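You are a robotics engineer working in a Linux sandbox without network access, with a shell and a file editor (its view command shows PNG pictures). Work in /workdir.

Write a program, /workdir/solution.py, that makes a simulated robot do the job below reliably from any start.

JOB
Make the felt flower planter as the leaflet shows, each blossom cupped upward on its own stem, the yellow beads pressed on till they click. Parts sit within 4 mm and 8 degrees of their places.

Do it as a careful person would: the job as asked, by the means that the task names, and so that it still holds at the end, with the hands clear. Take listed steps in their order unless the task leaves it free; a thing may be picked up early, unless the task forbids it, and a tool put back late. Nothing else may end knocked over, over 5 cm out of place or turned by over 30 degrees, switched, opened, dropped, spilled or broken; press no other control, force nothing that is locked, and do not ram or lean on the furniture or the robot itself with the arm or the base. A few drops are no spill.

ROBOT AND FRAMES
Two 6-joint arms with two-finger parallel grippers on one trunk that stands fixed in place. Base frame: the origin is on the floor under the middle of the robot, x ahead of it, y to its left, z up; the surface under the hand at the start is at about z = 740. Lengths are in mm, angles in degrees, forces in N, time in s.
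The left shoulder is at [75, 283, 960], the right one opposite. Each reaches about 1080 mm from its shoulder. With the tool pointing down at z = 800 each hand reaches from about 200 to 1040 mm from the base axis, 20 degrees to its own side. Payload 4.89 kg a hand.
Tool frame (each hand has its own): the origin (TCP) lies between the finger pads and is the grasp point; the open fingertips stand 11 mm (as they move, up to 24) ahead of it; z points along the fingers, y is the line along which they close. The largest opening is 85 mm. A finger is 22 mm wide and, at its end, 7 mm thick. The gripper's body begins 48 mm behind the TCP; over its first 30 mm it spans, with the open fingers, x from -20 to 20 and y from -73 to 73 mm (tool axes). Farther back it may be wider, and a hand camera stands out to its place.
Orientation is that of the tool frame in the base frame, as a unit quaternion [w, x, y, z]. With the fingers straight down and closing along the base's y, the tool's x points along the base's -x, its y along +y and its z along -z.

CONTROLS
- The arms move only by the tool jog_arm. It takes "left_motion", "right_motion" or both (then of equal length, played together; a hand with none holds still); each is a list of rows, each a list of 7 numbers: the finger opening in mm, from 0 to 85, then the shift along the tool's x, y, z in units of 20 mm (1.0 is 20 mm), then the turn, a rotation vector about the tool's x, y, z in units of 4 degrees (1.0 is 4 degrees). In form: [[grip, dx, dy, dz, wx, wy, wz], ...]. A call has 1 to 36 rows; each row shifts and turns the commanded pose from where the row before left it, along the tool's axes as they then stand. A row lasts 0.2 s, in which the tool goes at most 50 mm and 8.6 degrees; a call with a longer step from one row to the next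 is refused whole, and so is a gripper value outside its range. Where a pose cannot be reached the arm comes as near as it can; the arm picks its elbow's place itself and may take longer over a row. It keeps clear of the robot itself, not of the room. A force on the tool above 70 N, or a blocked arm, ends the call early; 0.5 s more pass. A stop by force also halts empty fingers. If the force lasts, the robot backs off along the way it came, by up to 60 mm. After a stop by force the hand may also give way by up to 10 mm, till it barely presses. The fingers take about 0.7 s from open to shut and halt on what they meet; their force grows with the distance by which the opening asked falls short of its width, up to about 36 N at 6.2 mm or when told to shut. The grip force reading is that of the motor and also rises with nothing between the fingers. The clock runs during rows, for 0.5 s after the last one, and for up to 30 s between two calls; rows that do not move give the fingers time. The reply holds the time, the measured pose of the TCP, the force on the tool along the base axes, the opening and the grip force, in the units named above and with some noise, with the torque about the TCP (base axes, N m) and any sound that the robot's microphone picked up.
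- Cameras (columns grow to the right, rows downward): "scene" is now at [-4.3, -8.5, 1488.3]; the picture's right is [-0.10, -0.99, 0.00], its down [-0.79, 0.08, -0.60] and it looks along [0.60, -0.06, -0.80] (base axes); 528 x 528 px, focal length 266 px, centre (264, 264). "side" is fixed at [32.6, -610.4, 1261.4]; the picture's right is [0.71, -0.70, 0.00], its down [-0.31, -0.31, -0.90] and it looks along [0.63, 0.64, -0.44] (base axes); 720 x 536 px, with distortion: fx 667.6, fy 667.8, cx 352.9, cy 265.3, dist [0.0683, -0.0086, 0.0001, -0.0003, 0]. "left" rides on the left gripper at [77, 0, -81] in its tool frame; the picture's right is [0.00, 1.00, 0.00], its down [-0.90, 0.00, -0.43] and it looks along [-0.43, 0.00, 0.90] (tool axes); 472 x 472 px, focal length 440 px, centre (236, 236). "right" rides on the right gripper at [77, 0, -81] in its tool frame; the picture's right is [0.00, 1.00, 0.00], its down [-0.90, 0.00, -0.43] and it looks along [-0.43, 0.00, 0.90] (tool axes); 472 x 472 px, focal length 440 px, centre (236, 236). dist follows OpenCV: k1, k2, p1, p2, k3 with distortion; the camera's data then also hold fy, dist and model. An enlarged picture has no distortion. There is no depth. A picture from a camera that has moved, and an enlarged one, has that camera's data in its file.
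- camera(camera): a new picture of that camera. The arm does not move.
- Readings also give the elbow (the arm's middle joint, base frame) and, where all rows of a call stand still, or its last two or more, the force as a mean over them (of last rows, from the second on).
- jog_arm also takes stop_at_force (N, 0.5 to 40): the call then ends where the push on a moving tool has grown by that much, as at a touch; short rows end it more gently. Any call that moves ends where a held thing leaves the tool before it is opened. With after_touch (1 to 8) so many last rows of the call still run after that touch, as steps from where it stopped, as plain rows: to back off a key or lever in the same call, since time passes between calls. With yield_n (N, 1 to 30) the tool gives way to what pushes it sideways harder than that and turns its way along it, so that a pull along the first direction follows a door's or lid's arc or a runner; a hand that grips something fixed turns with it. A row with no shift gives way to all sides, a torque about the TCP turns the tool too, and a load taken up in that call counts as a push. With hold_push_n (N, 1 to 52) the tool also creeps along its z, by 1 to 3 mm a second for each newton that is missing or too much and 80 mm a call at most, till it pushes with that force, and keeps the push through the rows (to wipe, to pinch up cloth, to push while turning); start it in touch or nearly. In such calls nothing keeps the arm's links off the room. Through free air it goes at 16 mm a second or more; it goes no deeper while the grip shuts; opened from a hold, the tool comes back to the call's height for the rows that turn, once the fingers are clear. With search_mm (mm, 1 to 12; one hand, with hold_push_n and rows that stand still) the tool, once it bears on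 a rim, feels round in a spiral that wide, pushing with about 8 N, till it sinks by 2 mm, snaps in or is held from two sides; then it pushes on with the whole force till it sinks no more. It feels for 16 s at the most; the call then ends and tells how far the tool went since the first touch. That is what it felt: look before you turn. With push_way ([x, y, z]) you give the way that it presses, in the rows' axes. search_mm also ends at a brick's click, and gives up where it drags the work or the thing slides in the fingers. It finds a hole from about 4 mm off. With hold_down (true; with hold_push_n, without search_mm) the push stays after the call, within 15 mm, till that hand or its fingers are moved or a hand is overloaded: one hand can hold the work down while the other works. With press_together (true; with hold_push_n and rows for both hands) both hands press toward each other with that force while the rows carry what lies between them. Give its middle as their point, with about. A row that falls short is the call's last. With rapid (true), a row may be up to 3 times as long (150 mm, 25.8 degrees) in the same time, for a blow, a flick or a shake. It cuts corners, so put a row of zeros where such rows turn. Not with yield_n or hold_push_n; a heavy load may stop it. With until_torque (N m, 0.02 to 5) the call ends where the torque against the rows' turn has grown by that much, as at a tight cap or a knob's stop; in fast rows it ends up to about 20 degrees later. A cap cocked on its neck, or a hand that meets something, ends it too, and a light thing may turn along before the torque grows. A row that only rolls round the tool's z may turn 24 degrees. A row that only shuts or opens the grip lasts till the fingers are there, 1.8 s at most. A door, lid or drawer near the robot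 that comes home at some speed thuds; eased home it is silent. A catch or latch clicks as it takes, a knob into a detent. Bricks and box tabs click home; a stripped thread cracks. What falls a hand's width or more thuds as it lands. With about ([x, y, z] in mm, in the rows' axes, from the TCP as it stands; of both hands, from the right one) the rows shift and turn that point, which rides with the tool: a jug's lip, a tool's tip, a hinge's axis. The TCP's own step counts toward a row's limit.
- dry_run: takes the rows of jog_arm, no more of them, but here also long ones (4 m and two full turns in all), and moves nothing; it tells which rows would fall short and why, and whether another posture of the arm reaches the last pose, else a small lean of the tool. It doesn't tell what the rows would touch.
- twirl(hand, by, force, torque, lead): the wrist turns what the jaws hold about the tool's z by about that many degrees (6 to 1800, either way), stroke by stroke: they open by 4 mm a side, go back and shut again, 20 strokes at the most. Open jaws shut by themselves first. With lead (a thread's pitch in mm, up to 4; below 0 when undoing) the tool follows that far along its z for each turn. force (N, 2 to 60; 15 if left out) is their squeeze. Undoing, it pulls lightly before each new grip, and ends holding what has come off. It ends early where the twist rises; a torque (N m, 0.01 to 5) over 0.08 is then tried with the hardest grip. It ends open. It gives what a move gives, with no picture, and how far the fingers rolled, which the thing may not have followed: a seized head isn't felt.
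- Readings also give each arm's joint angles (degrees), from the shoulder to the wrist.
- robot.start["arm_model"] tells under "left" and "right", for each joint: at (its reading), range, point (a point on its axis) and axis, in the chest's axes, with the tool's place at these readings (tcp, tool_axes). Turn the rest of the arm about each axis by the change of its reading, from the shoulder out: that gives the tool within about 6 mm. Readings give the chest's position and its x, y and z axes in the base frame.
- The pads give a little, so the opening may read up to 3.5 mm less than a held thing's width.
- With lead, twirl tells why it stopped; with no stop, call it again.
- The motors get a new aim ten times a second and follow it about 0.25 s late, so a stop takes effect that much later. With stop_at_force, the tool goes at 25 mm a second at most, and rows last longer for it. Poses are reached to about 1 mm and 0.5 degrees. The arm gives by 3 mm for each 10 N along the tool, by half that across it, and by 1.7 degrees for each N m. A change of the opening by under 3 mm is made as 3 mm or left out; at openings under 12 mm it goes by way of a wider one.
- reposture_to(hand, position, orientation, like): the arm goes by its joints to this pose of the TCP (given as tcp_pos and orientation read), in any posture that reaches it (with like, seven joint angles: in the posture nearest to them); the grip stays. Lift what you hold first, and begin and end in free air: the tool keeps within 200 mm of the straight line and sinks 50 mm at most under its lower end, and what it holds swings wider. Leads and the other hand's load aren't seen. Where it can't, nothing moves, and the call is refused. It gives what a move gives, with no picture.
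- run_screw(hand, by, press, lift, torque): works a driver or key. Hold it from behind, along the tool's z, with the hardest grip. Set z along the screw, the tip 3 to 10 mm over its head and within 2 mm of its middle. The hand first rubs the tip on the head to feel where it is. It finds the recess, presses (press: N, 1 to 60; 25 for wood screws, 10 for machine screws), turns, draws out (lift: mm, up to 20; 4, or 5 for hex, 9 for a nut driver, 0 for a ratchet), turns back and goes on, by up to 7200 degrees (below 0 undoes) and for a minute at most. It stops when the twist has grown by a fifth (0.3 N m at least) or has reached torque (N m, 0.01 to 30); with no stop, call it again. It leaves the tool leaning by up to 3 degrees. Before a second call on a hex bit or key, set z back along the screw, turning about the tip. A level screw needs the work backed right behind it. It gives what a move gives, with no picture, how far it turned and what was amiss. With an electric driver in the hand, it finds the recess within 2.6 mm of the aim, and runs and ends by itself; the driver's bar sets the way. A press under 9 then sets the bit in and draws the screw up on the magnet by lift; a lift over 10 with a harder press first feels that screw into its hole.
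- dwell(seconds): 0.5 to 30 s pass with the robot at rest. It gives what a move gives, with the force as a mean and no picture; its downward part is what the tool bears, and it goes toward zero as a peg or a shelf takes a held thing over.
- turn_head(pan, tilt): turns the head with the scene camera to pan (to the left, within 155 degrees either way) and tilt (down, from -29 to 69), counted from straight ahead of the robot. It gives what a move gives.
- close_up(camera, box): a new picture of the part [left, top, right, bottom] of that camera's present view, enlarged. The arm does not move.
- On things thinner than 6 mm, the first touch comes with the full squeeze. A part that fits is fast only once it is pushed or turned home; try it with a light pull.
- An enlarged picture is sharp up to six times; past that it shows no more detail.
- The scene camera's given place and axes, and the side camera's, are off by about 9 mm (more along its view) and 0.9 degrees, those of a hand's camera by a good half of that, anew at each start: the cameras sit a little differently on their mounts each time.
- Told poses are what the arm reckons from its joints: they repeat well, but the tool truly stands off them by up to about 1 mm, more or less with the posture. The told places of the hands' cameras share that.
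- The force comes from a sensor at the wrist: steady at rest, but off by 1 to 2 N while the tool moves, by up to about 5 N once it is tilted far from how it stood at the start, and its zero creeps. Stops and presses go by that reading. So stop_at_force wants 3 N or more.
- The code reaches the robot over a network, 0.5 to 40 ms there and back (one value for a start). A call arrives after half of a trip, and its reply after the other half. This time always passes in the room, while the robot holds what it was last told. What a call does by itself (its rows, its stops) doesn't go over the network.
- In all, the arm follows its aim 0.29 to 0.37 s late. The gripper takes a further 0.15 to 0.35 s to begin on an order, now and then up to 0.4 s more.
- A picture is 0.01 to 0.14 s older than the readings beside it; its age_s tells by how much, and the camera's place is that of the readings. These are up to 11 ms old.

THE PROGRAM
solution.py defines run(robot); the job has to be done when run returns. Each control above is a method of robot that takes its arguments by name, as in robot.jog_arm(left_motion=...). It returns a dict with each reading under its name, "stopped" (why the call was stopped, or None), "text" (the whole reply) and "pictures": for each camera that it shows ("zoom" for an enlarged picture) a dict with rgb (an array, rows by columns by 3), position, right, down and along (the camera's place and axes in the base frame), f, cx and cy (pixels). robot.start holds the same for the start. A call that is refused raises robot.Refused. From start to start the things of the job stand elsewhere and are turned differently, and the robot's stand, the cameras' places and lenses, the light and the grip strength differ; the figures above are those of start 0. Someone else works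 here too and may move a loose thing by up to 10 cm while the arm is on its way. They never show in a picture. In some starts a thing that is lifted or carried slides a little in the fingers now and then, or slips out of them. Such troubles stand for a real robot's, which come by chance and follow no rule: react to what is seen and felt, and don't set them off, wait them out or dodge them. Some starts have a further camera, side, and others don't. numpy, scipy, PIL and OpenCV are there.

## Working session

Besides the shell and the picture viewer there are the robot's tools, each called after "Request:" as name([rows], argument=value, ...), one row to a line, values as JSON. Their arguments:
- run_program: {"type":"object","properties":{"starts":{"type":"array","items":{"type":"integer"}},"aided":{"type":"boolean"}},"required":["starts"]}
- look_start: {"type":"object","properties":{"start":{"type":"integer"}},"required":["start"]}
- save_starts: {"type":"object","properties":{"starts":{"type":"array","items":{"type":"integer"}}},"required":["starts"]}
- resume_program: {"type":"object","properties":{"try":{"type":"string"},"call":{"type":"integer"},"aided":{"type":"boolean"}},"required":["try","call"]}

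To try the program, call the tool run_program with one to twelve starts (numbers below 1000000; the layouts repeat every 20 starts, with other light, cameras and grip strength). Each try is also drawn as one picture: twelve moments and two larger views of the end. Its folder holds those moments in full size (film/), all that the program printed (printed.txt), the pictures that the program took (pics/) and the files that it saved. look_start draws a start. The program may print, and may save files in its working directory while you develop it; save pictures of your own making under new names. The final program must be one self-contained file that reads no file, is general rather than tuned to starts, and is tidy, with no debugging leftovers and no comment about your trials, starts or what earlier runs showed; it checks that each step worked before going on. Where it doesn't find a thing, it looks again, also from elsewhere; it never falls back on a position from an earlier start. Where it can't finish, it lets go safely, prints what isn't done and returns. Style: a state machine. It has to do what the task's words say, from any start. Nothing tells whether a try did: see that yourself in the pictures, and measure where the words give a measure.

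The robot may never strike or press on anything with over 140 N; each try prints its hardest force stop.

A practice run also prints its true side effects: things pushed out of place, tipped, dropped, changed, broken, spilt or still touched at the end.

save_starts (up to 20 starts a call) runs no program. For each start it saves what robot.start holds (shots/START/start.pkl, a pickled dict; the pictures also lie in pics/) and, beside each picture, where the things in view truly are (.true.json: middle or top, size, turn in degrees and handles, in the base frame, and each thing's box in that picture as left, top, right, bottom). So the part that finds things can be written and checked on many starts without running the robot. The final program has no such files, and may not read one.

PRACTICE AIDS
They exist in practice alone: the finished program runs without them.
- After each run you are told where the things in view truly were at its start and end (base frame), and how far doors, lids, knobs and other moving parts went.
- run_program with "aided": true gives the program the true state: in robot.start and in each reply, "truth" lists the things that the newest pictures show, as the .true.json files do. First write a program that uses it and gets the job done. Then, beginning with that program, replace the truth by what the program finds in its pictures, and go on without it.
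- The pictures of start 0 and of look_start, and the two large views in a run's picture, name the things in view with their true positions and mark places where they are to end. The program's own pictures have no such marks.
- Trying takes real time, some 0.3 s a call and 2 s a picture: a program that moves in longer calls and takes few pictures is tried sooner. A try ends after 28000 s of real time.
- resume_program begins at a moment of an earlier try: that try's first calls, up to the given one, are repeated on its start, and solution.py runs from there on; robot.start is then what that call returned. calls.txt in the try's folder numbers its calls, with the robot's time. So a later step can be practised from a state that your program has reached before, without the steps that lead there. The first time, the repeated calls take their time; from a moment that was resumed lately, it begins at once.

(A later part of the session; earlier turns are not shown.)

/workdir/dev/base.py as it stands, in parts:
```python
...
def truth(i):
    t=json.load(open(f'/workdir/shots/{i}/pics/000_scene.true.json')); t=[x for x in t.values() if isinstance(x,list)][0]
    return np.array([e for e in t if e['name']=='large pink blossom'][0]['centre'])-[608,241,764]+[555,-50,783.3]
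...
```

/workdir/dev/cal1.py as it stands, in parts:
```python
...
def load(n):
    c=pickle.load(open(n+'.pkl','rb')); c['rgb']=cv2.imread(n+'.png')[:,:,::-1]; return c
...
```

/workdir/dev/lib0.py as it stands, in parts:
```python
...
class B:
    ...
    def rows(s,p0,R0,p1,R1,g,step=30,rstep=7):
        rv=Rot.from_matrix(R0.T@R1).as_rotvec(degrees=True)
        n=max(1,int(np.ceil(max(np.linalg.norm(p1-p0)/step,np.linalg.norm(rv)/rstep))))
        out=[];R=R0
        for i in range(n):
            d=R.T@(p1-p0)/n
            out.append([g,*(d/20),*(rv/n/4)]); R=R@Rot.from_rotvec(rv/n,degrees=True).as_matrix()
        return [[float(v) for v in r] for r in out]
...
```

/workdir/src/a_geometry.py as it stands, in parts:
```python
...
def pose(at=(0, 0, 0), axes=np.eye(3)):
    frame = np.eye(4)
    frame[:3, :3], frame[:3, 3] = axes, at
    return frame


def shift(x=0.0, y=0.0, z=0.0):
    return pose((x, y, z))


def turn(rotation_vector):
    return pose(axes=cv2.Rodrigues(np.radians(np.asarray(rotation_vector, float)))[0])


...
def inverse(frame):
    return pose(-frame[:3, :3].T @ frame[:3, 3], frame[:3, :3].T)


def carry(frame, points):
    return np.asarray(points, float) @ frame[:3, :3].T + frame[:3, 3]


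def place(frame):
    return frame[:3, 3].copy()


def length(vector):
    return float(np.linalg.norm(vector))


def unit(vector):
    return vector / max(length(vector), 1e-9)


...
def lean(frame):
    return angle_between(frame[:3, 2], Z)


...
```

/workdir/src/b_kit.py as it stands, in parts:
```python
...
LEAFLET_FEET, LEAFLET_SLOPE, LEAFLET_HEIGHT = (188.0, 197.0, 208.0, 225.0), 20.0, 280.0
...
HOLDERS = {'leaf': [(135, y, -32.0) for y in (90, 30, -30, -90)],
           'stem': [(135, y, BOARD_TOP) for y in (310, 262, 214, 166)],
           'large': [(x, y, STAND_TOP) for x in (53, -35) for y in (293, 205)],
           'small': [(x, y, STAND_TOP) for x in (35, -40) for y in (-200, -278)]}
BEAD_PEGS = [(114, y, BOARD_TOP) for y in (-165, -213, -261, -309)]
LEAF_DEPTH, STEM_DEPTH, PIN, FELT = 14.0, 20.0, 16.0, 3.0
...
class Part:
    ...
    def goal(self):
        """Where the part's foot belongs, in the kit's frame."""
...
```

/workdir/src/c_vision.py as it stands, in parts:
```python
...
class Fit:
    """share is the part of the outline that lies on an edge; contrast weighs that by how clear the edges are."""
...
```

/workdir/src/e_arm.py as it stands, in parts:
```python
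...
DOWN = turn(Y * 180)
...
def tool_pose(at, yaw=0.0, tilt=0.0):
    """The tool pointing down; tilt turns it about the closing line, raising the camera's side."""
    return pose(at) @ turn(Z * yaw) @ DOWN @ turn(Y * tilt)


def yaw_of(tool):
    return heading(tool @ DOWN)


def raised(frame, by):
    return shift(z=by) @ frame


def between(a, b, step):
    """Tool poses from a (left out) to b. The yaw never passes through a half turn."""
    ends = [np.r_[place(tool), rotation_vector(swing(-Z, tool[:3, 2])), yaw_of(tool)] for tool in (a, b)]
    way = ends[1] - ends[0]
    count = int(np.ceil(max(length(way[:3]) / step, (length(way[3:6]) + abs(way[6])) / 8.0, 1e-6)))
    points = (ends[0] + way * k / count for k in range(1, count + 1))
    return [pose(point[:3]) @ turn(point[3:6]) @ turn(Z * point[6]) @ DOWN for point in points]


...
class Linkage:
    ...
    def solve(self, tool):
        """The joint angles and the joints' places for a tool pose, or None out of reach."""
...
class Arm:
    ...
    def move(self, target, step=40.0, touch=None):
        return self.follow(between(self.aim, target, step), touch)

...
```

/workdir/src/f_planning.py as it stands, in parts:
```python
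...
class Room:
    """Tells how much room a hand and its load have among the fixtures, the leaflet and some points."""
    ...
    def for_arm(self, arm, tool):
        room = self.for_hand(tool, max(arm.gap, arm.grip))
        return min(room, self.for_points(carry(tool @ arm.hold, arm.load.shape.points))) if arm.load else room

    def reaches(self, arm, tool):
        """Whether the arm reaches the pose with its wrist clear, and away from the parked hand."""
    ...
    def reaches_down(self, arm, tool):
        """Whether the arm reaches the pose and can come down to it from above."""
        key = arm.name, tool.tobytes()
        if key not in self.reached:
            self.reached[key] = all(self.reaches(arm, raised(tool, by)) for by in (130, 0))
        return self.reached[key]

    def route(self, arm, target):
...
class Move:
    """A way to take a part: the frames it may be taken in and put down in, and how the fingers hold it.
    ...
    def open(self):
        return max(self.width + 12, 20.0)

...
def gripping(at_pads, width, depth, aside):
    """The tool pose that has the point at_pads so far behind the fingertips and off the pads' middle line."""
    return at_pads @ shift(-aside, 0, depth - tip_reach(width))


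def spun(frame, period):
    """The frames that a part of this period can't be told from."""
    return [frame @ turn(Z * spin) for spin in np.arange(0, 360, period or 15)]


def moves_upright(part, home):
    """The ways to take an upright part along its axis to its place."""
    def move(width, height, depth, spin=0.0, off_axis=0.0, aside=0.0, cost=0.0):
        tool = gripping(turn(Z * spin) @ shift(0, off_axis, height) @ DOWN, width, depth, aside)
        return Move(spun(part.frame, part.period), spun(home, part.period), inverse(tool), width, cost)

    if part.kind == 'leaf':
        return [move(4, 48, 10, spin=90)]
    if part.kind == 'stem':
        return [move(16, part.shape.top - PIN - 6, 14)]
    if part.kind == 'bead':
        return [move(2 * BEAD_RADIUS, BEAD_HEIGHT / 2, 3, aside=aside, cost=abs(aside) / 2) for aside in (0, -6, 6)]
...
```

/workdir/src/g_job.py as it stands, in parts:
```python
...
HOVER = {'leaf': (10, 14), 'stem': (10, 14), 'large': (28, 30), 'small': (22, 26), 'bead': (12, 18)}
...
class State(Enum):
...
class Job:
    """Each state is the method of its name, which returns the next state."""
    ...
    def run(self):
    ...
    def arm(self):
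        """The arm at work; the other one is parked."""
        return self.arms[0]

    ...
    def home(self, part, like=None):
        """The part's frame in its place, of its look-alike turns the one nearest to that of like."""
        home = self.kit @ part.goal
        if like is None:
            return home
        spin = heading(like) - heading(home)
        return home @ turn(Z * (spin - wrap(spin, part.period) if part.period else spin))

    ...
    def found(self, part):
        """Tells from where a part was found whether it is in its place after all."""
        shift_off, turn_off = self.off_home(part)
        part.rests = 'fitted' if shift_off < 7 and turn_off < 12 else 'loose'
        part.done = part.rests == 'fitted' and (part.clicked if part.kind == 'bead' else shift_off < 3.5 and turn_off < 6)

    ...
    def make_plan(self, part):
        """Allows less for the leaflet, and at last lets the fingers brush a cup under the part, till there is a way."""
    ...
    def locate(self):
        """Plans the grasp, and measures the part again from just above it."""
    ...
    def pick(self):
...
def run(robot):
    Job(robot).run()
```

```bash
cd /workdir/runs/014_start11; grep -n -v "hyp" log.txt | awk 'NR>60' | cut -c1-230 | grep -v "^[0-9]*: *[0-9.]* *[lr] [0-9]* *\[" | head -230
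```

```text
61:   91.5    fit 019_locate share 0.98 n 123 d [-0.14  0.32  0.02] rot [ 0.55  0.19 -0.16] at [ 789.98 -179.73  799.6 ]
62:   91.5 PICK leaf of flower 3 cpu 10
63:   94.7       r 12 {'stop_at_force': 4.0} [ 789.5 -179.1  812.4] yaw -90.3 tilt 0.1 open 20.0 gf 0.0 F [0.1, -0.3, 0.1] 
66:   97.3 AIM leaf of flower 3 cpu 10
68:   99.4    fit 020_aim share 0.83 n 59 d [-0.55  0.03  0.  ] rot [0.23 0.63 0.08] at [ 632.52 -195.06  810.38]
69:   99.4    fit 021_aim share 0.81 n 60 d [-0.03  0.31 -0.01] rot [0. 0. 0.] at [ 632.94 -184.53  783.07]
70:   99.4 INSERT leaf of flower 3 cpu 11
72:  103.7       r 10 {'stop_at_force': 4.0} [ 633.3 -183.8  830.2] yaw -89.8 tilt 0.6 open 2.4 gf 35.7 F [-0.5, 0.0, 2.5] 
75:  106.2 VERIFY leaf of flower 3 cpu 11
76:  106.2    fit 022_verify share 0.98 n 124 d [0.24 0.26 0.63] rot [-0.2   0.08  0.38] at [ 633.27 -184.41  818.21]
77:  106.2 CHOOSE leaf of flower 3 cpu 11
78:  106.2 LOCATE leaf of flower 4 cpu 11
80:  108.2    fit 023_locate share 0.98 n 124 d [-0.35  0.38  0.02] rot [ 0.64  0.26 -0.04] at [ 789.93 -239.75  799.6 ]
81:  108.2 PICK leaf of flower 4 cpu 11
82:  111.4       r 12 {'stop_at_force': 4.0} [ 790.  -240.   812.2] yaw -89.8 tilt 0.3 open 20.0 gf 0.0 F [0.0, -0.2, 0.4] 
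85:  114.1 AIM leaf of flower 4 cpu 11
87:  116.2    fit 024_aim share 0.79 n 61 d [-0.68 -0.14  0.  ] rot [ 0.05  0.48 -0.46] at [ 632.88 -264.67  810.28]
88:  116.2    fit 025_aim share 0.79 n 60 d [ 0.16  0.06 -0.01] rot [0. 0. 0.] at [ 633.23 -254.77  783.08]
89:  116.2 INSERT leaf of flower 4 cpu 11
92:  121.2       r 10 {'stop_at_force': 4.0} [ 633.3 -254.7  830.3] yaw -90.4 tilt 0.3 open 2.4 gf 36.6 F [-0.6, 0.0, 3.2] 
95:  123.7 VERIFY leaf of flower 4 cpu 11
96:  123.7    fit 026_verify share 0.97 n 124 d [0.16 0.06 0.55] rot [ 0.36  0.13 -0.06] at [ 633.34 -255.08  818.14]
97:  123.7 CHOOSE leaf of flower 4 cpu 11
98:  123.7 SEARCH bead of flower 1 cpu 11
139:  144.2 CHOOSE bead of flower 1 cpu 15
140:  144.2 LOCATE bead of flower 3 cpu 15
142:  149.1    fit 037_locate share 0.83 n 214 d [-0.2   0.31 -0.03] rot [0.77 1.84 0.52] at [ 742.93 -515.75  748.62]
143:  149.1 PICK bead of flower 3 cpu 16
144:  152.3       r 12 {'stop_at_force': 4.0} [ 755.  -520.6  767.9] yaw -24.1 tilt 13.9 open 26.8 gf 0.0 F [0.0, -0.3, 1.0] 
147:  155.2 SET_DOWN bead of flower 3 cpu 16
149:  162.1       r 6 {'stop_at_force': 4.0} [ 520.8 -419.1  768.7] yaw -89.7 tilt 48.2 open 14.8 gf 24.4 F [-0.1, 1.2, -2.0] 
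152:  164.8 CHOOSE bead of flower 3 cpu 17
153:  164.8 SEARCH bead of flower 3 cpu 17
177:  176.0 CHOOSE bead of flower 3 cpu 19
178:  176.0 LOCATE bead of flower 3 cpu 19
180:  181.4    fit 042_locate share 0.83 n 162 d [ 0.16 -0.67  0.12] rot [-0.75  0.08  0.15] at [ 517.58 -430.81  747.72]
181:  181.4 PICK bead of flower 3 cpu 21
182:  184.8       r 13 {'stop_at_force': 4.0} [ 518.2 -445.5  765.8] yaw -88.9 tilt 62.1 open 27.6 gf 0.1 F [2.8, -2.5, 0.8] 
185:  187.1 SET_DOWN bead of flower 3 cpu 21
187:  191.8       r 6 {'stop_at_force': 4.0} [ 520.6 -415.   767.3] yaw -89.8 tilt 14.1 open 14.8 gf 24.0 F [-0.9, 0.4, 2.2] 
190:  194.5 CHOOSE bead of flower 3 cpu 22
191:  194.5 SEARCH bead of flower 3 cpu 22
195:  201.3 CHOOSE bead of flower 3 cpu 22
196:  201.3 LOCATE bead of flower 2 cpu 22
198:  209.6    fit 046_locate share 0.90 n 175 d [-0.37  0.34  0.18] rot [0. 0. 0.] at [ 553.94 -330.62  747.52]
199:  209.6 PICK bead of flower 2 cpu 27
200:  212.8       r 12 {'stop_at_force': 4.0} [ 547.8 -330.2  768. ] yaw -0.2 tilt 0.1 open 26.8 gf 0.1 F [0.0, -0.2, -0.1] 
203:  215.7 SET_DOWN bead of flower 2 cpu 27
205:  219.0       r 6 {'stop_at_force': 4.0} [ 514.1 -349.6  767.8] yaw -0.2 tilt 0.1 open 14.8 gf 24.6 F [0.2, -0.1, 0.7] ["stopped in row 6 (right hand): the force on the tool changed by as much as was asked; the commanded pose 
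208:  222.1 CHOOSE bead of flower 2 cpu 27
209:  222.1 SEARCH bead of flower 2 cpu 27
213:  227.2 CHOOSE bead of flower 2 cpu 28
214:  227.2 LOCATE bead of flower 4 cpu 28
216:  239.2    fit 050_locate share 0.86 n 175 d [ 0.02 -0.01  0.14] rot [0. 0. 0.] at [ 741.32 -107.19  756.49]
217:  239.2 PICK bead of flower 4 cpu 36
218:  242.4       r 12 {'stop_at_force': 4.0} [ 741.1 -111.4  774. ] yaw 90.0 tilt 0.3 open 27.2 gf 0.1 F [-0.3, -0.3, -0.1] 
221:  244.9 SET_DOWN bead of flower 4 cpu 36
223:  250.5       r 6 {'stop_at_force': 4.0} [ 519.9 -114.6  765.5] yaw 90.0 tilt 0.2 open 14.8 gf 22.0 F [0.2, -0.2, 0.4] 
226:  253.1 CHOOSE bead of flower 4 cpu 36
227:  253.1 SEARCH bead of flower 4 cpu 36
231:  259.7 CHOOSE bead of flower 4 cpu 36
232:  259.7 LOCATE short stem of flower 1 cpu 37
235:  267.5    fit 054_locate share 0.78 n 209 d [-0.06 -0.31  0.12] rot [ 0.06  0.18 -0.  ] at [789.56 160.03 809.7 ]
236:  267.5 PICK short stem of flower 1 cpu 37
237:  270.8       l 12 {'stop_at_force': 4.0} [789.23 159.92 841.67] yaw -44.9 tilt 0.3 open 28.0 gf 0.1 F [0.2, -0.2, 0.0] 
240:  273.2 AIM short stem of flower 1 cpu 37
242:  276.5    fit 055_aim share 0.78 n 221 d [-0.38  0.38  0.01] rot [ 0.18  0.42 -0.  ] at [680.07 -51.62 850.18]
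243:  276.5    fit 056_aim share 0.75 n 73 d [-0.16 -0.12 -0.01] rot [0. 0. 0.] at [672.6  -44.89 783.07]
244:  276.5 INSERT short stem of flower 1 cpu 38
246:  281.2       l 13 {'stop_at_force': 4.0} [671.42 -44.44 855.87] yaw -44.7 tilt 0.5 open 15.6 gf 21.9 F [0.2, -0.3, 1.4] 
249:  283.7 VERIFY short stem of flower 1 cpu 38
250:  283.7    fit 057_verify share 0.94 n 206 d [-0.05 -0.33  0.61] rot [-0.19  0.    0.58] at [672.71 -44.89 826.2 ]
251:  283.7 CHOOSE short stem of flower 1 cpu 38
252:  283.7 LOCATE short stem of flower 3 cpu 38
254:  286.2    fit 058_locate share 0.81 n 209 d [-0.36  0.1   0.12] rot [ 0.25  0.36 -0.  ] at [789.68  16.24 809.7 ]
255:  286.2 PICK short stem of flower 3 cpu 39
256:  289.4       l 12 {'stop_at_force': 4.0} [790.2   16.02 841.67] yaw -44.9 tilt 0.4 open 28.4 gf 0.0 F [0.0, -0.4, -0.1] 
259:  292.5 AIM short stem of flower 3 cpu 39
261:  294.6    fit 059_aim share 0.78 n 222 d [-0.11  0.2   0.  ] rot [0.33 0.24 0.  ] at [ 679.07 -192.18  849.19]
262:  294.6    fit 060_aim share 0.82 n 73 d [-0.2   0.14 -0.01] rot [0. 0. 0.] at [ 672.76 -184.63  783.07]
263:  294.6 INSERT short stem of flower 3 cpu 39
268:  302.4       l 13 {'stop_at_force': 4.0} [ 673.39 -184.94  855.57] yaw -44.9 tilt 0.4 open 15.6 gf 22.1 F [-0.3, -0.4, 3.0] 
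271:  304.9 VERIFY short stem of flower 3 cpu 39
272:  304.9    fit 061_verify share 0.93 n 207 d [-0.01 -0.04  0.38] rot [-0.09  0.    0.17] at [ 672.96 -184.71  825.97]
273:  304.9 CHOOSE short stem of flower 3 cpu 39
274:  304.9 LOCATE long stem of flower 2 cpu 39
276:  308.3    fit 062_locate share 0.77 n 264 d [-0.41 -0.45  0.07] rot [0.02 0.24 0.  ] at [789.43 111.92 827.16]
277:  308.3 PICK long stem of flower 2 cpu 40
278:  311.7       l 13 {'stop_at_force': 4.0} [790.25 111.42 877.47] yaw -44.9 tilt 0.2 open 28.4 gf 0.0 F [0.0, -0.5, -0.1] 
281:  314.2 AIM long stem of flower 2 cpu 40
283:  318.2    fit 063_aim share 0.93 n 156 d [ 0.04 -0.14 -0.  ] rot [ 0.22  0.08 -0.  ] at [ 679.41 -121.93  867.69]
284:  318.2    fit 064_aim share 0.77 n 74 d [-0.1  -0.42 -0.01] rot [0. 0. 0.] at [ 672.76 -115.2   783.08]
285:  318.2 INSERT long stem of flower 2 cpu 41
288:  324.1       l 14 {'stop_at_force': 4.0} [ 673.86 -115.84  891.57] yaw -44.9 tilt 0.3 open 15.6 gf 21.7 F [-0.2, 0.1, 2.3] 
291:  326.6 VERIFY long stem of flower 2 cpu 41
292:  326.6    fit 065_verify share 0.96 n 256 d [-0.09 -0.2   0.35] rot [-0.07  0.17 -0.04] at [ 673.02 -114.87  843.44]
293:  326.6 CHOOSE long stem of flower 2 cpu 41
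294:  326.6 LOCATE long stem of flower 4 cpu 41
296:  358.6    fit 066_locate share 0.95 n 323 d [ 0.08 -0.37  0.01] rot [0.03 0.19 0.  ] at [789.93  64.   827.1 ]
297:  358.6 PICK long stem of flower 4 cpu 103
298:  362.1       l 13 {'stop_at_force': 4.0} [787.57  66.22 882.37] yaw -45.1 tilt 13.7 open 28.4 gf 0.0 F [-0.7, -0.2, -0.1] 
301:  365.2 AIM long stem of flower 4 cpu 103
303:  367.9    fit 067_aim share 1.00 n 194 d [ 0.33 -0.06 -0.  ] rot [0.27 0.18 0.  ] at [ 679.57 -261.42  867.01]
304:  367.9    fit 068_aim share 0.79 n 73 d [-0.52 -0.05 -0.01] rot [0. 0. 0.] at [ 672.56 -254.82  783.08]
305:  367.9 INSERT long stem of flower 4 cpu 104
307:  372.6       l 13 {'stop_at_force': 4.0} [ 670.12 -252.24  896.27] yaw -45.2 tilt 14.1 open 16.0 gf 21.5 F [-0.2, -0.6, 1.5] 
310:  375.1 VERIFY long stem of flower 4 cpu 104
311:  375.1    fit 069_verify share 0.96 n 317 d [0.17 0.07 0.29] rot [ 0.    0.1  -0.11] at [ 673.39 -254.71  843.37]
312:  375.1 CHOOSE long stem of flower 4 cpu 104
313:  375.1 LOCATE large purple blossom of flower 1 cpu 104
315:  379.7    fit 070_locate share 0.95 n 452 d [-0.28 -0.01 -0.08] rot [-0.27 -0.13  0.08] at [619.19 143.14 763.77]
316:  379.7 PICK large purple blossom of flower 1 cpu 105
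317:  383.0       l 12 {'stop_at_force': 4.0} [619.84 144.64 779.47] yaw -35.6 tilt 0.2 open 66.8 gf 0.0 F [0.1, -0.4, -0.5] 
320:  385.8 AIM large purple blossom of flower 1 cpu 105
322:  388.8    fit 071_aim share 0.92 n 415 d [-0.12  0.05  0.14] rot [ 0.51 -0.33  0.04] at [694.9  -61.03 902.43]
323:  388.8    fit 072_aim share 0.89 n 127 d [ 0.04 -0.11 -0.02] rot [ 0.12 -0.08  0.  ] at [672.68 -45.06 845.57]
324:  388.8 INSERT large purple blossom of flower 1 cpu 105
326:  393.8       l 11 {'stop_at_force': 4.0} [673.12 -43.34 873.17] yaw -35.6 tilt 0.5 open 54.4 gf 20.4 F [0.4, -0.5, 1.7] 
329:  396.6 VERIFY large purple blossom of flower 1 cpu 105
330:  396.6    fit 073_verify share 0.94 n 450 d [-0.27 -0.06 -0.23] rot [-0.21 -0.24  0.1 ] at [672.46 -44.81 857.42]
331:  396.6 CHOOSE large purple blossom of flower 1 cpu 105
332:  396.6 LOCATE large blue blossom of flower 3 cpu 106
334:  399.1    fit 074_locate share 0.95 n 453 d [-0.03  0.12  0.11] rot [-0.37 -0.23 -0.09] at [619.57  55.26 763.96]
335:  399.1 PICK large blue blossom of flower 3 cpu 106
336:  402.6       l 13 {'stop_at_force': 4.0} [620.48  56.44 779.97] yaw -36.2 tilt 0.2 open 67.2 gf 0.1 F [0.2, 0.0, -0.1] 
339:  405.6 AIM large blue blossom of flower 3 cpu 106
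340:  405.6    !!! Trouble('the left arm has no clear way')
341:  405.6 RECOVER large blue blossom of flower 3 cpu 107
342:  405.6 AIM large blue blossom of flower 3 cpu 107
343:  405.6    !!! Trouble('the left arm has no clear way')
344:  405.6 RECOVER large blue blossom of flower 3 cpu 108
345:  405.6 AIM large blue blossom of flower 3 cpu 108
346:  405.6    !!! Trouble('the left arm has no clear way')
347:  405.6 RECOVER large blue blossom of flower 3 cpu 109
348:  405.6 AIM large blue blossom of flower 3 cpu 109
349:  405.6    !!! Trouble('the left arm has no clear way')
350:  405.6 RECOVER large blue blossom of flower 3 cpu 110
351:  405.6 AIM large blue blossom of flower 3 cpu 110
352:  405.6    !!! Trouble('the left arm has no clear way')
353:  405.6 RECOVER large blue blossom of flower 3 cpu 111
354:  405.6 AIM large blue blossom of flower 3 cpu 111
355:  405.6    !!! Trouble('the left arm has no clear way')
356:  405.6 RECOVER large blue blossom of flower 3 cpu 111
357:  405.6 SET_DOWN large blue blossom of flower 3 cpu 111
359:  414.3       l 6 {'stop_at_force': 4.0} [520.28  51.79 761.37] yaw -30.0 tilt 0.2 open 54.4 gf 19.7 F [0.2, -0.2, -0.6] 
362:  416.9 CHOOSE large blue blossom of flower 3 cpu 112
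363:  416.9 SEARCH large blue blossom of flower 3 cpu 112
375:  428.3 CHOOSE large blue blossom of flower 3 cpu 117
376:  428.3 LOCATE large blue blossom of flower 3 cpu 117
378:  435.8    fit 080_locate share 0.95 n 453 d [-0.18  0.07 -0.53] rot [-0.    0.    0.16] at [519.26  50.29 745.11]
379:  435.8 PICK large blue blossom of flower 3 cpu 118
380:  439.2       l 13 {'stop_at_force': 4.0} [520.08  51.39 761.77] yaw -29.5 tilt 0.2 open 67.2 gf 0.0 F [0.3, -0.4, -0.2] 
383:  441.7 AIM large blue blossom of flower 3 cpu 118
384:  441.7    !!! Trouble('the left arm has no clear way')
385:  441.7 RECOVER large blue blossom of flower 3 cpu 119
386:  441.7 AIM large blue blossom of flower 3 cpu 119
387:  441.7    !!! Trouble('the left arm has no clear way')
388:  441.7 RECOVER large blue blossom of flower 3 cpu 120
389:  441.7 AIM large blue blossom of flower 3 cpu 120
390:  441.7    !!! Trouble('the left arm has no clear way')
391:  441.7 RECOVER large blue blossom of flower 3 cpu 121
392:  441.7 AIM large blue blossom of flower 3 cpu 121
393:  441.7    !!! Trouble('the left arm has no clear way')
394:  441.7 RECOVER large blue blossom of flower 3 cpu 122
395:  441.7 AIM large blue blossom of flower 3 cpu 122
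396:  441.7    !!! Trouble('the left arm has no clear way')
397:  441.7 RECOVER large blue blossom of flower 3 cpu 123
398:  441.7 AIM large blue blossom of flower 3 cpu 123
399:  441.7    !!! Trouble('the left arm has no clear way')
400:  441.7 RECOVER large blue blossom of flower 3 cpu 124
401:  441.7 SET_DOWN large blue blossom of flower 3 cpu 124
403:  451.2       l 6 {'stop_at_force': 4.0} [520.78  51.29 762.07] yaw -30.1 tilt 0.2 open 54.4 gf 19.7 F [-0.3, -0.3, -0.1] 
406:  453.9 CHOOSE large blue blossom of flower 3 cpu 124
407:  453.9 SEARCH large blue blossom of flower 3 cpu 124
419:  465.4 CHOOSE large blue blossom of flower 3 cpu 130
420:  465.4 LOCATE large blue blossom of flower 3 cpu 130
422:  473.2    fit 086_locate share 0.95 n 454 d [ 0.07 -0.27 -0.38] rot [0.   0.   0.06] at [519.75  49.62 745.27]
423:  473.2 PICK large blue blossom of flower 3 cpu 131
424:  476.6       l 13 {'stop_at_force': 4.0} [520.48  50.69 760.37] yaw -30.5 tilt 0.5 open 67.2 gf 0.1 F [0.2, -0.4, -0.6] 
427:  479.3 AIM large blue blossom of flower 3 cpu 131
428:  479.3    !!! Trouble('the left arm has no clear way')
429:  479.3 RECOVER large blue blossom of flower 3 cpu 132
430:  479.3 SET_DOWN large blue blossom of flower 3 cpu 132
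432:  483.2       l 6 {'stop_at_force': 4.0} [519.98  52.09 760.27] yaw -30.0 tilt 0.3 open 54.4 gf 20.2 F [0.0, 0.0, 0.3] 
435:  485.9 CHOOSE large blue blossom of flower 3 cpu 132
436:  485.9 FINISH large blue blossom of flower 3 cpu 132
```

View /workdir/runs/014_start11/film.png

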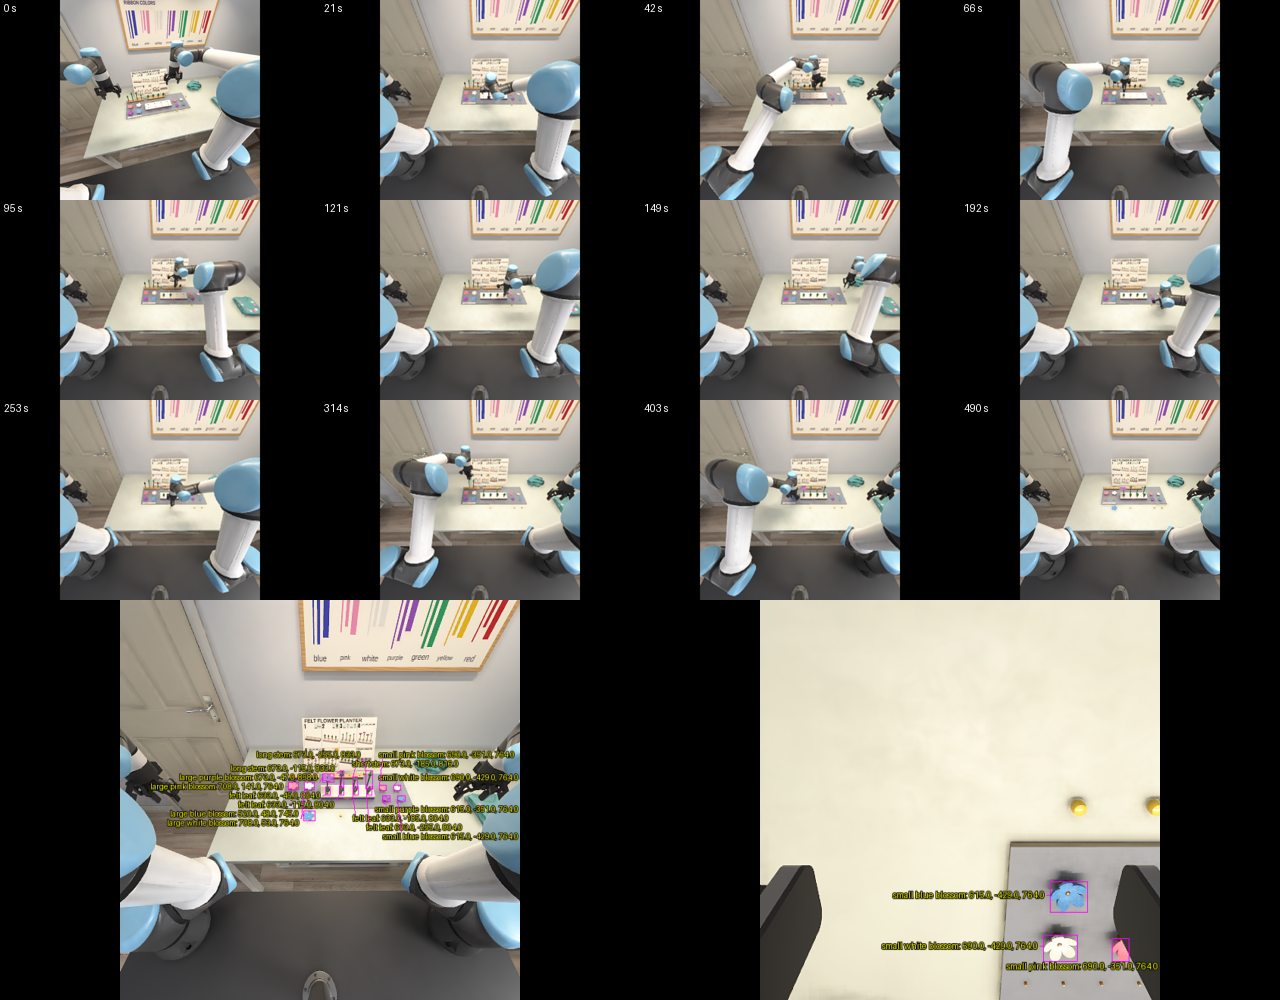

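```bash
cd /workdir; sed -n 1,60p runs/014_start11/log.txt | cut -c1-220 | grep -i "mount\|LOCATE\|!!!"; ls shots | head -30; cat > dev/off.py <<'EOF'
from base import *
class Fake:
    class Refused(Exception): pass
    def __init__(s,i): s.start=pickle.load(open(f'/workdir/shots/{i%20}/start.pkl','rb'))
def job_at(i,done=0):
    job=Job(Fake(i)); job.kit=pose(truth(i%20))
    for a in job.arms: a.aim=a.parking; a.calibrated=True
    for kind,spots in HOLDERS.items():
        for p,s in zip([p for p in job.parts if p.kind==kind],spots): p.frame=job.kit@pose(s); p.rests='holder'
    for p in job.parts[:done]: p.frame=job.home(p); p.rests='fitted'; p.done=True
    return job
EOF
cat > dev/s20.py <<'EOF'
from off import *
job=job_at(11,9); print(place(job.kit))
p=job.parts[9]; print(p); p.frame=job.kit@pose(HOLDERS['large'][3]); 
job.parts[10].frame=job.kit@pose(HOLDERS['large'][0]); job.parts[11].frame=job.kit@pose(HOLDERS['large'][1])
job.arms.reverse()
job.part=p; plan=job.make_plan(p); arm=plan.arm; print(arm.name, place(plan.pick), yaw_of(plan.pick), yaw_of(plan.goal@inverse(plan.move.hold)))
put=plan.goal@inverse(plan.move.hold)
room=job.room(p)
for d in (0,10,20,30,40):
  for up in (0,46,80,130):
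    t=pose(Z*up-d*unit(put[:3,0]*(1,1,0)))@put
    sol=arm.linkage.solve(t); print(d,up,place(t),room.reaches(arm,t), None if sol is None else (sol[0], np.linalg.norm(np.vstack([sol[1][3:],place(t)])[:,:2]-place(arm.parking)[:2]*(1,-1),axis=1).min()))
print(arm.linkage.limits)
EOF
cd dev; python3 s20.py
```

```text
   25.2    mount [-2.14  2.9  10.59] [-0.53 -0.04 -0.09] kit [ 654.92 -149.8   783.08] 0.08758362167531902 rms 0.17160641983210592 [2, 1, 1, 2, 2, 2, 2, 2, 2, 2, 2, 2, 2, 2]
   49.3    mount [ 0.14 -0.31  0.84] [-0.14 -0.38  0.08] kit [ 654.54 -149.56  782.72] 0.06104148717107229 rms 0.13981433489653186 [2, 2, 1, 2, 2, 2, 2, 2, 2, 2, 2, 2, 2, 2]
   49.3 LOCATE leaf of flower 1 cpu 9
   51.7    fit 011_locate share 0.98 n 124 d [-0.45 -0.02  0.  ] rot [ 0.19  0.38 -0.45] at [789.65 -59.77 799.58]
   66.4 LOCATE leaf of flower 2 cpu 9
   74.8    fit 015_locate share 0.97 n 124 d [-0.08  0.28  0.03] rot [0.67 0.11 0.49] at [ 789.88 -119.88  799.61]
   89.4 LOCATE leaf of flower 3 cpu 10
0
1
10
11
12
13
14
15
16
17
18
19
2
3
4
5
6
7
8
9
[ 655.  -150.   783.3]
large blue blossom of flower 3
left [618.97  56.42 780.31] 35.99999999999997 35.99999999999997
0 0 [ 671.97 -183.58  874.11] True (array([35.64, 58.47, 41.28, 99.77, 89.99, 71.64]), np.float64(436.46075200876214))
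0 46 [ 671.97 -183.58  920.11] True (array([35.64, 57.25, 36.87, 94.13, 89.99, 71.64]), np.float64(436.46622759862925))
0 80 [ 671.97 -183.58  954.11] True (array([35.64, 56.93, 32.51, 89.47, 89.99, 71.64]), np.float64(436.47434698273617))
0 130 [ 671.97 -183.58 1004.11] True (array([35.64, 58.44, 22.23, 80.69, 90.  , 71.64]), np.float64(436.4513986404109))
10 0 [ 680.06 -177.7   874.11] True (array([35.  , 58.81, 40.63, 99.45, 89.99, 71.  ]), np.float64(445.9333070344646))
10 46 [ 680.06 -177.7   920.11] True (array([35.  , 57.62, 36.15, 93.79, 89.99, 71.  ]), np.float64(445.9361524070788))
10 80 [ 680.06 -177.7   954.11] True (array([35.  , 57.61, 31.18, 88.79, 90.  , 71.01]), np.float64(445.9249258226132))
10 130 [ 680.06 -177.7  1004.11] True (array([35.  , 59.05, 21.07, 80.12, 89.99, 71.  ]), np.float64(445.9316938163913))
20 0 [ 688.15 -171.82  874.11] True (array([34.37, 59.17, 39.92, 99.11, 89.99, 70.37]), np.float64(455.4267898817708))
20 46 [ 688.15 -171.82  920.11] True (array([34.37, 58.02, 35.38, 93.43, 89.99, 70.37]), np.float64(455.426301228258))
20 80 [ 688.15 -171.82  954.11] True (array([34.37, 58.09, 30.26, 88.35, 90.  , 70.37]), np.float64(455.427989541204))
20 130 [ 688.15 -171.82 1004.11] True (array([34.37, 59.72, 19.76, 79.49, 89.99, 70.37]), np.float64(455.43331895085174))
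30 0 [ 696.24 -165.94  874.11] True (array([33.74, 59.57, 39.15, 98.74, 89.99, 69.74]), np.float64(464.9394382167682))
30 46 [ 696.24 -165.94  920.11] True (array([33.74, 58.46, 34.55, 93.03, 89.99, 69.74]), np.float64(464.9347123195239))
30 80 [ 696.24 -165.94  954.11] True (array([33.74, 58.61, 29.25, 87.87, 90.  , 69.74]), np.float64(464.9517326361215))
30 130 [ 696.24 -165.94 1004.11] True (array([33.74, 60.48, 18.28, 78.77, 89.99, 69.74]), np.float64(464.9542158780219))
40 0 [ 704.33 -160.07  874.11] True (array([33.11, 59.99, 38.33, 98.34, 89.99, 69.11]), np.float64(474.4695067760687))
40 46 [ 704.33 -160.07  920.11] True (array([33.11, 58.93, 33.65, 92.6 , 89.99, 69.11]), np.float64(474.45938726719265))
40 80 [ 704.33 -160.07  954.11] True (array([33.11, 59.18, 28.15, 87.34, 90.  , 69.11]), np.float64(474.4948000386354))
40 130 [ 704.33 -160.07 1004.11] True (array([33.11, 61.33, 16.6 , 77.95, 89.99, 69.11]), np.float64(474.49186995799033))
[[-167.  167.]
 [ -92.  109.]
 [  16.  161.]
 [ -63.  270.]
 [  12.  167.]
 [-172.  172.]]
```

```bash
cd /workdir; cat > dev/kin.py <<'EOF'
# kinematic dry run of the job with perfect vision
from base import *
class Fake:
    class Refused(Exception): pass
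    def __init__(s,i):
        s.start=pickle.load(open(f'/workdir/shots/{i%20}/start.pkl','rb')); s.r={k:v for k,v in s.start.items() if k not in('pictures',)}
        s.t=0; s.job=None; s.r['text']=''; s.r['stopped']=None
        s.T={n:pose(s.r[n+'_tcp_pos'],Rotation.from_quat(np.roll(s.r[n+'_orientation'],-1)).as_matrix()) for n in('left','right')}
    def jog_arm(s,**k):
        n='left' if 'left_motion' in k else 'right'; rows=k[n+'_motion']; assert len(rows)<=36
        for r in rows:
            assert length(r[1:4])*20<=50 and length(r[4:7])*4<=8.6,r
            s.T[n]=s.T[n]@pose(np.array(r[1:4])*20)@turn(np.array(r[4:7])*4)
        s.t+=.2*len(rows)+.5
        r=dict(s.r); r[n+'_tcp_pos']=place(s.T[n]); r[n+'_orientation']=np.roll(Rotation.from_matrix(s.T[n][:3,:3]).as_quat(),1)
        g=rows[-1][0]; j=s.job
        if j.plan and j.plan.arm.name==n and abs(g-j.plan.move.shut)<1e-6: g=j.plan.move.width-0.3
        r[n+'_opening']=g; r['text']='heard: snap' if 'hold_push_n' in k else ''; s.r=r
        return r
class Dry(Job):
    def __init__(s,i,true=None):
        super().__init__(Fake(i)); s.robot.job=s; s.kit=pose(truth(i%20)); s.true={}
        for a in s.arms: a.move(a.parking); a.calibrated=True; a.look=lambda *a,**k:None
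        H={'leaf':[0,1,2,3],'stem':[0,3,1,2],'large':[2,3,0,1],'small':[1,0,2,3]}
        for kind,spots in HOLDERS.items():
            for p,k in zip([p for p in s.parts if p.kind==kind],H[kind]): p.frame=s.kit@pose(spots[k]); p.rests='holder'
        for p,sp in zip(s.parts[16:],BEAD_PEGS): s.true[p]=s.kit@pose(sp)
        s.true.update(true(s) if true else {})
        s.verbose=False
    def find_kit(s): return State.CHOOSE
    def measure(s,part,prior,*a,**k): return Fit(prior,1,1,100)
    def measure_hold(s,*a): pass
    def measure_mouth(s,view,entry): return place(entry)
    def let_go(s):
        p=s.arm.load; super().let_go(); s.true[p]=p.frame
    def search(s):
        for p in s.parts:
            if p.frame is None and (p is s.part or p.kind=='bead'==s.part.kind): p.frame=s.true[p]; s.found(p)
        return State.CHOOSE
    def make_plan(s,part):
        t=time.process_time(); p=super().make_plan(part); dt=time.process_time()-t
        if s.verbose or dt>3 or lean(p.pick)<178 or not p.move.home or s.leaflet_foot!=LEAFLET_FEET[0]: print(f'   {part}: {p.arm.name} cpu {dt:.1f} tilt {180-lean(p.pick):.0f} yaw {yaw_of(p.pick):.0f} put {yaw_of(p.goal@inverse(p.move.hold)):.0f} home {p.move.home} foot {s.leaflet_foot}')
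        return p
if __name__=='__main__':
    TRIES=2
    import base; base.TRIES=2
    for i in map(int,sys.argv[1:]):
        t=time.process_time(); j=Dry(i); print('start',i,place(j.kit)); j.run(); print('   time',round(j.robot.t),'cpu',round(time.process_time()-t),flush=True)
EOF
cd dev; timeout 550 python3 kin.py 11 0 1
```

```text
start 11 [ 655.  -150.   783.3]
   long stem of flower 4: left cpu 60.3 tilt 14 yaw -45 put -45 home True foot 188.0
large blue blossom of flower 3: the left arm has no clear way
large blue blossom of flower 3: the left arm has no clear way
large blue blossom of flower 3: the left arm has no clear way
Not done: large blue blossom of flower 3, large pink blossom of flower 2, large white blossom of flower 4, small white blossom of flower 1, small pink blossom of flower 3, small purple blossom of flower 2, small blue blossom of flower 4, bead of flower 1, bead of flower 3, bead of flower 2, bead of flower 4
   time 161 cpu 67
start 0 [555.  -50.  783.3]
   bead of flower 3: right cpu 3.2 tilt 0 yaw 75 put 75 home True foot 188.0
The planter is finished.
   time 362 cpu 19
start 1 [ 605.  -100.   783.3]
The planter is finished.
   time 363 cpu 18
```

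```bash
cd /workdir/dev; cat > s20.py <<'EOF'
from kin import *
import base
j=Dry(11)
for p in j.parts[:9]: p.frame=j.home(p); p.rests='fitted'; p.done=True
for p in j.parts[16:]: p.frame=j.true[p]
j.part=j.parts[9]; j.locate(); j.pick()
arm=j.arm; part=j.part
entry = pose(carry(j.home(part), Z * part.travel), j.plan.goal[:3, :3])
back, up = HOVER[part.kind]
hover = entry @ inverse(arm.hold)
hover = pose(Z * up - back * unit(hover[:3, 0] * (1, 1, 0))) @ hover
room=j.room()
print(yaw_of(hover),place(hover),[round(room.for_arm(arm,raised(hover,by)),1) for by in range(0,80,8)])
start=arm.aim; target=hover
for level in max(start[2, 3], target[2, 3]) + np.arange(0, 160, 15):
    first,last=raised(start, level - start[2, 3]), raised(target, level - target[2, 3])
    print(level,np.array([room.for_arm(arm,t) for t in [first]+between(first,last,30)]).round(0),[int(room.reaches(arm,t)) for t in between(first,last,80)[::-2]])
EOF
python3 s20.py
```

```text
35.99999999999997 [ 694.62 -167.12  920.11] [11.1, 15.0, 21.2, 28.1, 34.5, 41.4, 48.7, np.float64(64.5), np.float64(71.7), np.float64(79.1)]
920.1101217213725 [72. 44. 38. 32. 17. -0.  2. -1. 11.] [1, 1]
935.1101217213725 [81. 64. 52. 47. 24. 12. 10. 12. 20.] [1, 1]
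950.1101217213725 [93. 78. 68. 56. 36. 27. 25. 27. 33.] [1, 1]
965.1101217213725 [105.  92.  83.  76.  48.  42.  40.  42.  46.] [1, 1]
980.1101217213725 [117. 106.  98.  86.  69.  58.  55.  57.  68.] [1, 1]
995.1101217213725 [131. 120. 113.  98.  83.  73.  70.  73.  82.] [1, 1]
1010.1101217213725 [144. 134. 128. 110.  97.  88.  85.  87.  96.] [1, 1]
1025.1101217213725 [158. 148. 139. 123. 111. 102. 100. 102. 110.] [1, 1]
1040.1101217213725 [172. 163. 151. 136. 125. 117. 115. 117. 124.] [1, 1]
1055.1101217213725 [186. 177. 164. 149. 139. 132. 130. 132. 138.] [1, 1]
1070.1101217213725 [200. 192. 176. 163. 153. 147. 145. 147. 152.] [1, 1]
```

```bash
cd /workdir/dev; cat > s20.py <<'EOF'
from kin import *
import base
j=Dry(11)
for p in j.parts[:8]: p.frame=j.home(p); p.rests='fitted'; p.done=True
for p in j.parts[16:]: p.frame=j.true[p]
r0=Room.route
def route(room,arm,target):
    try: return r0(room,arm,target)
    except Trouble:
        start=arm.aim
        print(place(start),yaw_of(start),place(target),yaw_of(target))
        for level in max(start[2, 3], target[2, 3]) + np.arange(0, 160, 15):
            first,last=raised(start, level - start[2, 3]), raised(target, level - target[2, 3])
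            print(level,np.array([room.for_arm(arm,t) for t in [first]+between(first,last,30)]).round(0),[int(room.reaches(arm,t)) for t in between(first,last,80)[::-2]],arm.linkage.solve(last))
        sys.exit()
Room.route=route
j.run()
EOF
python3 s20.py
```

```text
   bead of flower 3: right cpu 3.5 tilt 0 yaw 75 put 75 home True foot 188.0
The planter is finished.
```

```bash
cd /workdir/dev; sed -i 's/^for p in j.parts\[:8\].*//; s/^for p in j.parts\[16:\].*//' s20.py; python3 s20.py
```

```text
   long stem of flower 4: left cpu 67.1 tilt 14 yaw -45 put -45 home True foot 188.0
[621.03  56.42 806.31] -36.000000000000014 [ 696.69 -200.04  920.11] -36.000000000000014
920.1101217213726 [72. 52. 40. 35. 30.  3.  1.  4. 30. 14.] [1, 1] (array([35.57, 65.62, 20.52, 86.15, 89.99, -0.43]), array([[  60.  ,  420.1 ,  960.2 ],
       [ -20.31,  307.84,  960.2 ],
       [ 370.81,  189.24, 1135.58],
       [ 688.86,  -38.22, 1161.98],
       [ 614.97, -141.56, 1161.98],
       [ 696.36, -199.76, 1062.03]]))
935.1101217213726 [81. 64. 54. 49. 35. 16. 10. 16. 35. 22.] [1, 1] (array([35.57, 66.07, 17.42, 83.52, 89.99, -0.43]), array([[  60.  ,  420.1 ,  960.2 ],
       [ -20.31,  307.84,  960.2 ],
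       [ 371.94,  188.44, 1132.49],
       [ 688.67,  -38.06, 1176.9 ],
       [ 614.78, -141.41, 1176.9 ],
       [ 696.17, -199.62, 1076.96]]))
950.1101217213726 [93. 78. 68. 63. 44. 30. 25. 30. 43. 35.] [0, 1] None
965.1101217213726 [105.  92.  83.  76.  55.  44.  40.  44.  54.  47.] [0, 1] None
980.1101217213726 [117. 106.  98.  86.  69.  58.  55.  58.  69.  68.] [0, 1] None
995.1101217213726 [131. 120. 113.  97.  82.  73.  70.  73.  83.  82.] [0, 1] None
1010.1101217213726 [144. 134. 128. 109.  96.  87.  85.  87.  96.  96.] [0, 1] None
1025.1101217213727 [158. 148. 139. 122. 110. 102. 100. 102. 111. 110.] [0, 1] None
1040.1101217213727 [172. 163. 151. 136. 124. 117. 115. 117. 125. 124.] [0, 1] None
1055.1101217213727 [186. 177. 163. 149. 139. 132. 130. 132. 139. 138.] [0, 1] None
1070.1101217213727 [200. 192. 176. 163. 153. 147. 145. 147. 153. 152.] [0, 1] None
```

```bash
cd /workdir; python3 - <<'EOF'
import re
p='src/f_planning.py'; s=open(p).read()
s=s.replace('''        """Whether the arm reaches the pose and can come down to it from above."""
        key = arm.name, tool.tobytes()
        if key not in self.reached:
            self.reached[key] = all(self.reaches(arm, raised(tool, by)) for by in (130, 0))
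        return self.reached[key]
''','''        """Whether the arm reaches the pose and can come down to it from above and behind."""
        key = arm.name, tool.tobytes()
        if key not in self.reached:
            self.reached[key] = all(self.reaches(arm, hovering(tool, *way)) for way in ((30, 130), (0, 130), (0, 0)))
        return self.reached[key]
''')
s=s.replace('''    def move(width, height, depth, spin=0.0, off_axis=0.0, aside=0.0, cost=0.0):
        tool = gripping(turn(Z * spin) @ shift(0, off_axis, height) @ DOWN, width, depth, aside)
        return Move(spun(part.frame, part.period), spun(home, part.period), inverse(tool), width, cost)

    if part.kind == 'leaf':
        return [move(4, 48, 10, spin=90)]
    if part.kind == 'stem':
        return [move(16, part.shape.top - PIN - 6, 14)]
''','''    def move(width, height, depth, spin=0.0, off_axis=0.0, aside=0.0, tilt=0.0, cost=0.0):
        tool = gripping(tool_pose(turn(Z * spin)[:3, 1] * off_axis + Z * height, spin, tilt), width, depth, aside)
        return Move(spun(part.frame, part.period), spun(home, part.period), inverse(tool), width, cost + abs(tilt) / 5)

    if part.kind == 'leaf':
        return [move(4, 48, 10, spin=90)]
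    if part.kind == 'stem':
        return [move(16, part.shape.top - PIN - 6, 14, tilt=tilt) for tilt in (0, 14, 26)]
''')
open(p,'w').write(s)
p='src/e_arm.py'; s=open(p).read()
s=s.replace('''def between(a, b, step):''','''def hovering(tool, back, up):
    """The tool raised and drawn back from its camera's side, so that the camera sees where it was."""
    return pose(Z * up - back * unit(tool[:3, 0] * (1, 1, 0))) @ tool


def between(a, b, step):''')
open(p,'w').write(s)
p='src/g_job.py'; s=open(p).read()
s=s.replace('''        back, up = HOVER[part.kind]
        hover = entry @ inverse(arm.hold)
        hover = pose(Z * up - back * unit(hover[:3, 0] * (1, 1, 0))) @ hover
        room = self.room()
''','''        hover, room = hovering(entry @ inverse(arm.hold), *HOVER[part.kind]), self.room()
''')
open(p,'w').write(s)
p='dev/kin.py'; s=open(p).read()
s=s.replace('''        for p,sp in zip(s.parts[16:]''','''        t=json.load(open(f'/workdir/shots/{i%20}/pics/000_scene.true.json')); t=[x for x in t.values() if isinstance(x,list)][0]
        for kind in('stem','large','small'):
            for p in sorted((p for p in s.parts if p.kind==kind),key=lambda p:p.column):
                nm=f'{p.sort} stem' if kind=='stem' else f'{kind} {p.sort} blossom'
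                c=sorted((e for e in t if e['name']==nm),key=lambda e:-e['centre'][1])
                if not c: print('no truth',nm); continue
                t.remove(c[0]); l=carry(inverse(s.kit),c[0]['centre'])
                p.frame=s.kit@pose(min(HOLDERS[kind],key=lambda h:length((l-h)[:2])))
        for p,sp in zip(s.parts[16:]''')
open(p,'w').write(s)
EOF
cd dev; (timeout 570 python3 kin.py 11 2 3 4 5 6 7 8 9 10 > o1.txt 2>&1 &  timeout 570 python3 kin.py 12 13 14 15 16 17 18 19 0 1 > o2.txt 2>&1; wait); cat o1.txt o2.txt
```

```text
start 11 [ 655.  -150.   783.3]
   long stem of flower 4: left cpu 3.8 tilt 14 yaw 90 put 90 home True foot 188.0
The planter is finished.
   time 366 cpu 28
start 2 [605.   50.  783.3]
   bead of flower 3: right cpu 3.1 tilt 0 yaw 75 put 75 home True foot 188.0
The planter is finished.
   time 363 cpu 27
start 3 [ 655.  -100.   783.3]
   long stem of flower 4: left cpu 3.5 tilt 14 yaw 60 put 60 home True foot 188.0
   bead of flower 3: right cpu 3.4 tilt 0 yaw 75 put 75 home True foot 188.0
   bead of flower 2: right cpu 3.3 tilt 0 yaw 75 put 75 home True foot 188.0
The planter is finished.
   time 364 cpu 32
start 4 [605.  -50.  783.3]
   long stem of flower 2: left cpu 3.3 tilt 0 yaw 45 put 45 home True foot 188.0
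   long stem of flower 4: left cpu 3.3 tilt 0 yaw 45 put 45 home True foot 188.0
   bead of flower 1: right cpu 3.2 tilt 0 yaw 75 put 75 home True foot 188.0
   bead of flower 3: right cpu 3.8 tilt 0 yaw 75 put 75 home True foot 188.0
The planter is finished.
   time 363 cpu 33
start 5 [ 555.  -150.   783.3]
The planter is finished.
   time 362 cpu 25
start 6 [555.    0.  783.3]
   bead of flower 3: right cpu 3.2 tilt 0 yaw 75 put 75 home True foot 188.0
The planter is finished.
   time 362 cpu 27
start 7 [555.    0.  783.3]
   bead of flower 3: right cpu 4.4 tilt 0 yaw 75 put 75 home True foot 188.0
   bead of flower 2: right cpu 3.2 tilt 0 yaw 75 put 75 home True foot 188.0
The planter is finished.
   time 362 cpu 30
start 8 [605.  -50.  783.3]
   bead of flower 3: right cpu 3.3 tilt 0 yaw 75 put 75 home True foot 188.0
The planter is finished.
   time 362 cpu 30
start 9 [655.    1.  783.3]
The planter is finished.
   time 369 cpu 30
start 10 [605.  -99.  783.3]
The planter is finished.
   time 362 cpu 24
start 12 [655.  -50.  783.3]
The planter is finished.
   time 363 cpu 26
start 13 [ 605.  -100.   783.3]
   bead of flower 3: right cpu 3.4 tilt 0 yaw 75 put 75 home True foot 188.0
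The planter is finished.
   time 362 cpu 26
start 14 [655.   50.  783.3]
   bead of flower 1: right cpu 3.2 tilt 0 yaw 105 put 105 home True foot 188.0
   bead of flower 3: right cpu 3.5 tilt 0 yaw 105 put 105 home True foot 188.0
The planter is finished.
   time 364 cpu 29
start 15 [655.    1.  783.3]
   bead of flower 1: right cpu 3.6 tilt 0 yaw 75 put 75 home True foot 188.0
   bead of flower 3: right cpu 3.6 tilt 0 yaw 75 put 75 home True foot 188.0
The planter is finished.
   time 369 cpu 32
start 16 [ 555.  -150.   783.3]
The planter is finished.
   time 362 cpu 28
start 17 [555.  -50.  783.3]
   bead of flower 3: right cpu 3.2 tilt 0 yaw 75 put 75 home True foot 188.0
The planter is finished.
   time 362 cpu 25
start 18 [ 605.  -150.   783.3]
   bead of flower 1: right cpu 3.1 tilt 0 yaw 75 put 75 home True foot 188.0
   bead of flower 3: right cpu 4.1 tilt 0 yaw 75 put 75 home True foot 188.0
The planter is finished.
   time 371 cpu 31
start 19 [ 605.  -100.   783.3]
   bead of flower 1: right cpu 3.1 tilt 0 yaw 75 put 75 home True foot 188.0
The planter is finished.
   time 362 cpu 29
start 0 [555.  -50.  783.3]
   bead of flower 3: right cpu 3.0 tilt 0 yaw 75 put 75 home True foot 188.0
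The planter is finished.
   time 362 cpu 31
start 1 [ 605.  -100.   783.3]
The planter is finished.
   time 363 cpu 26
```

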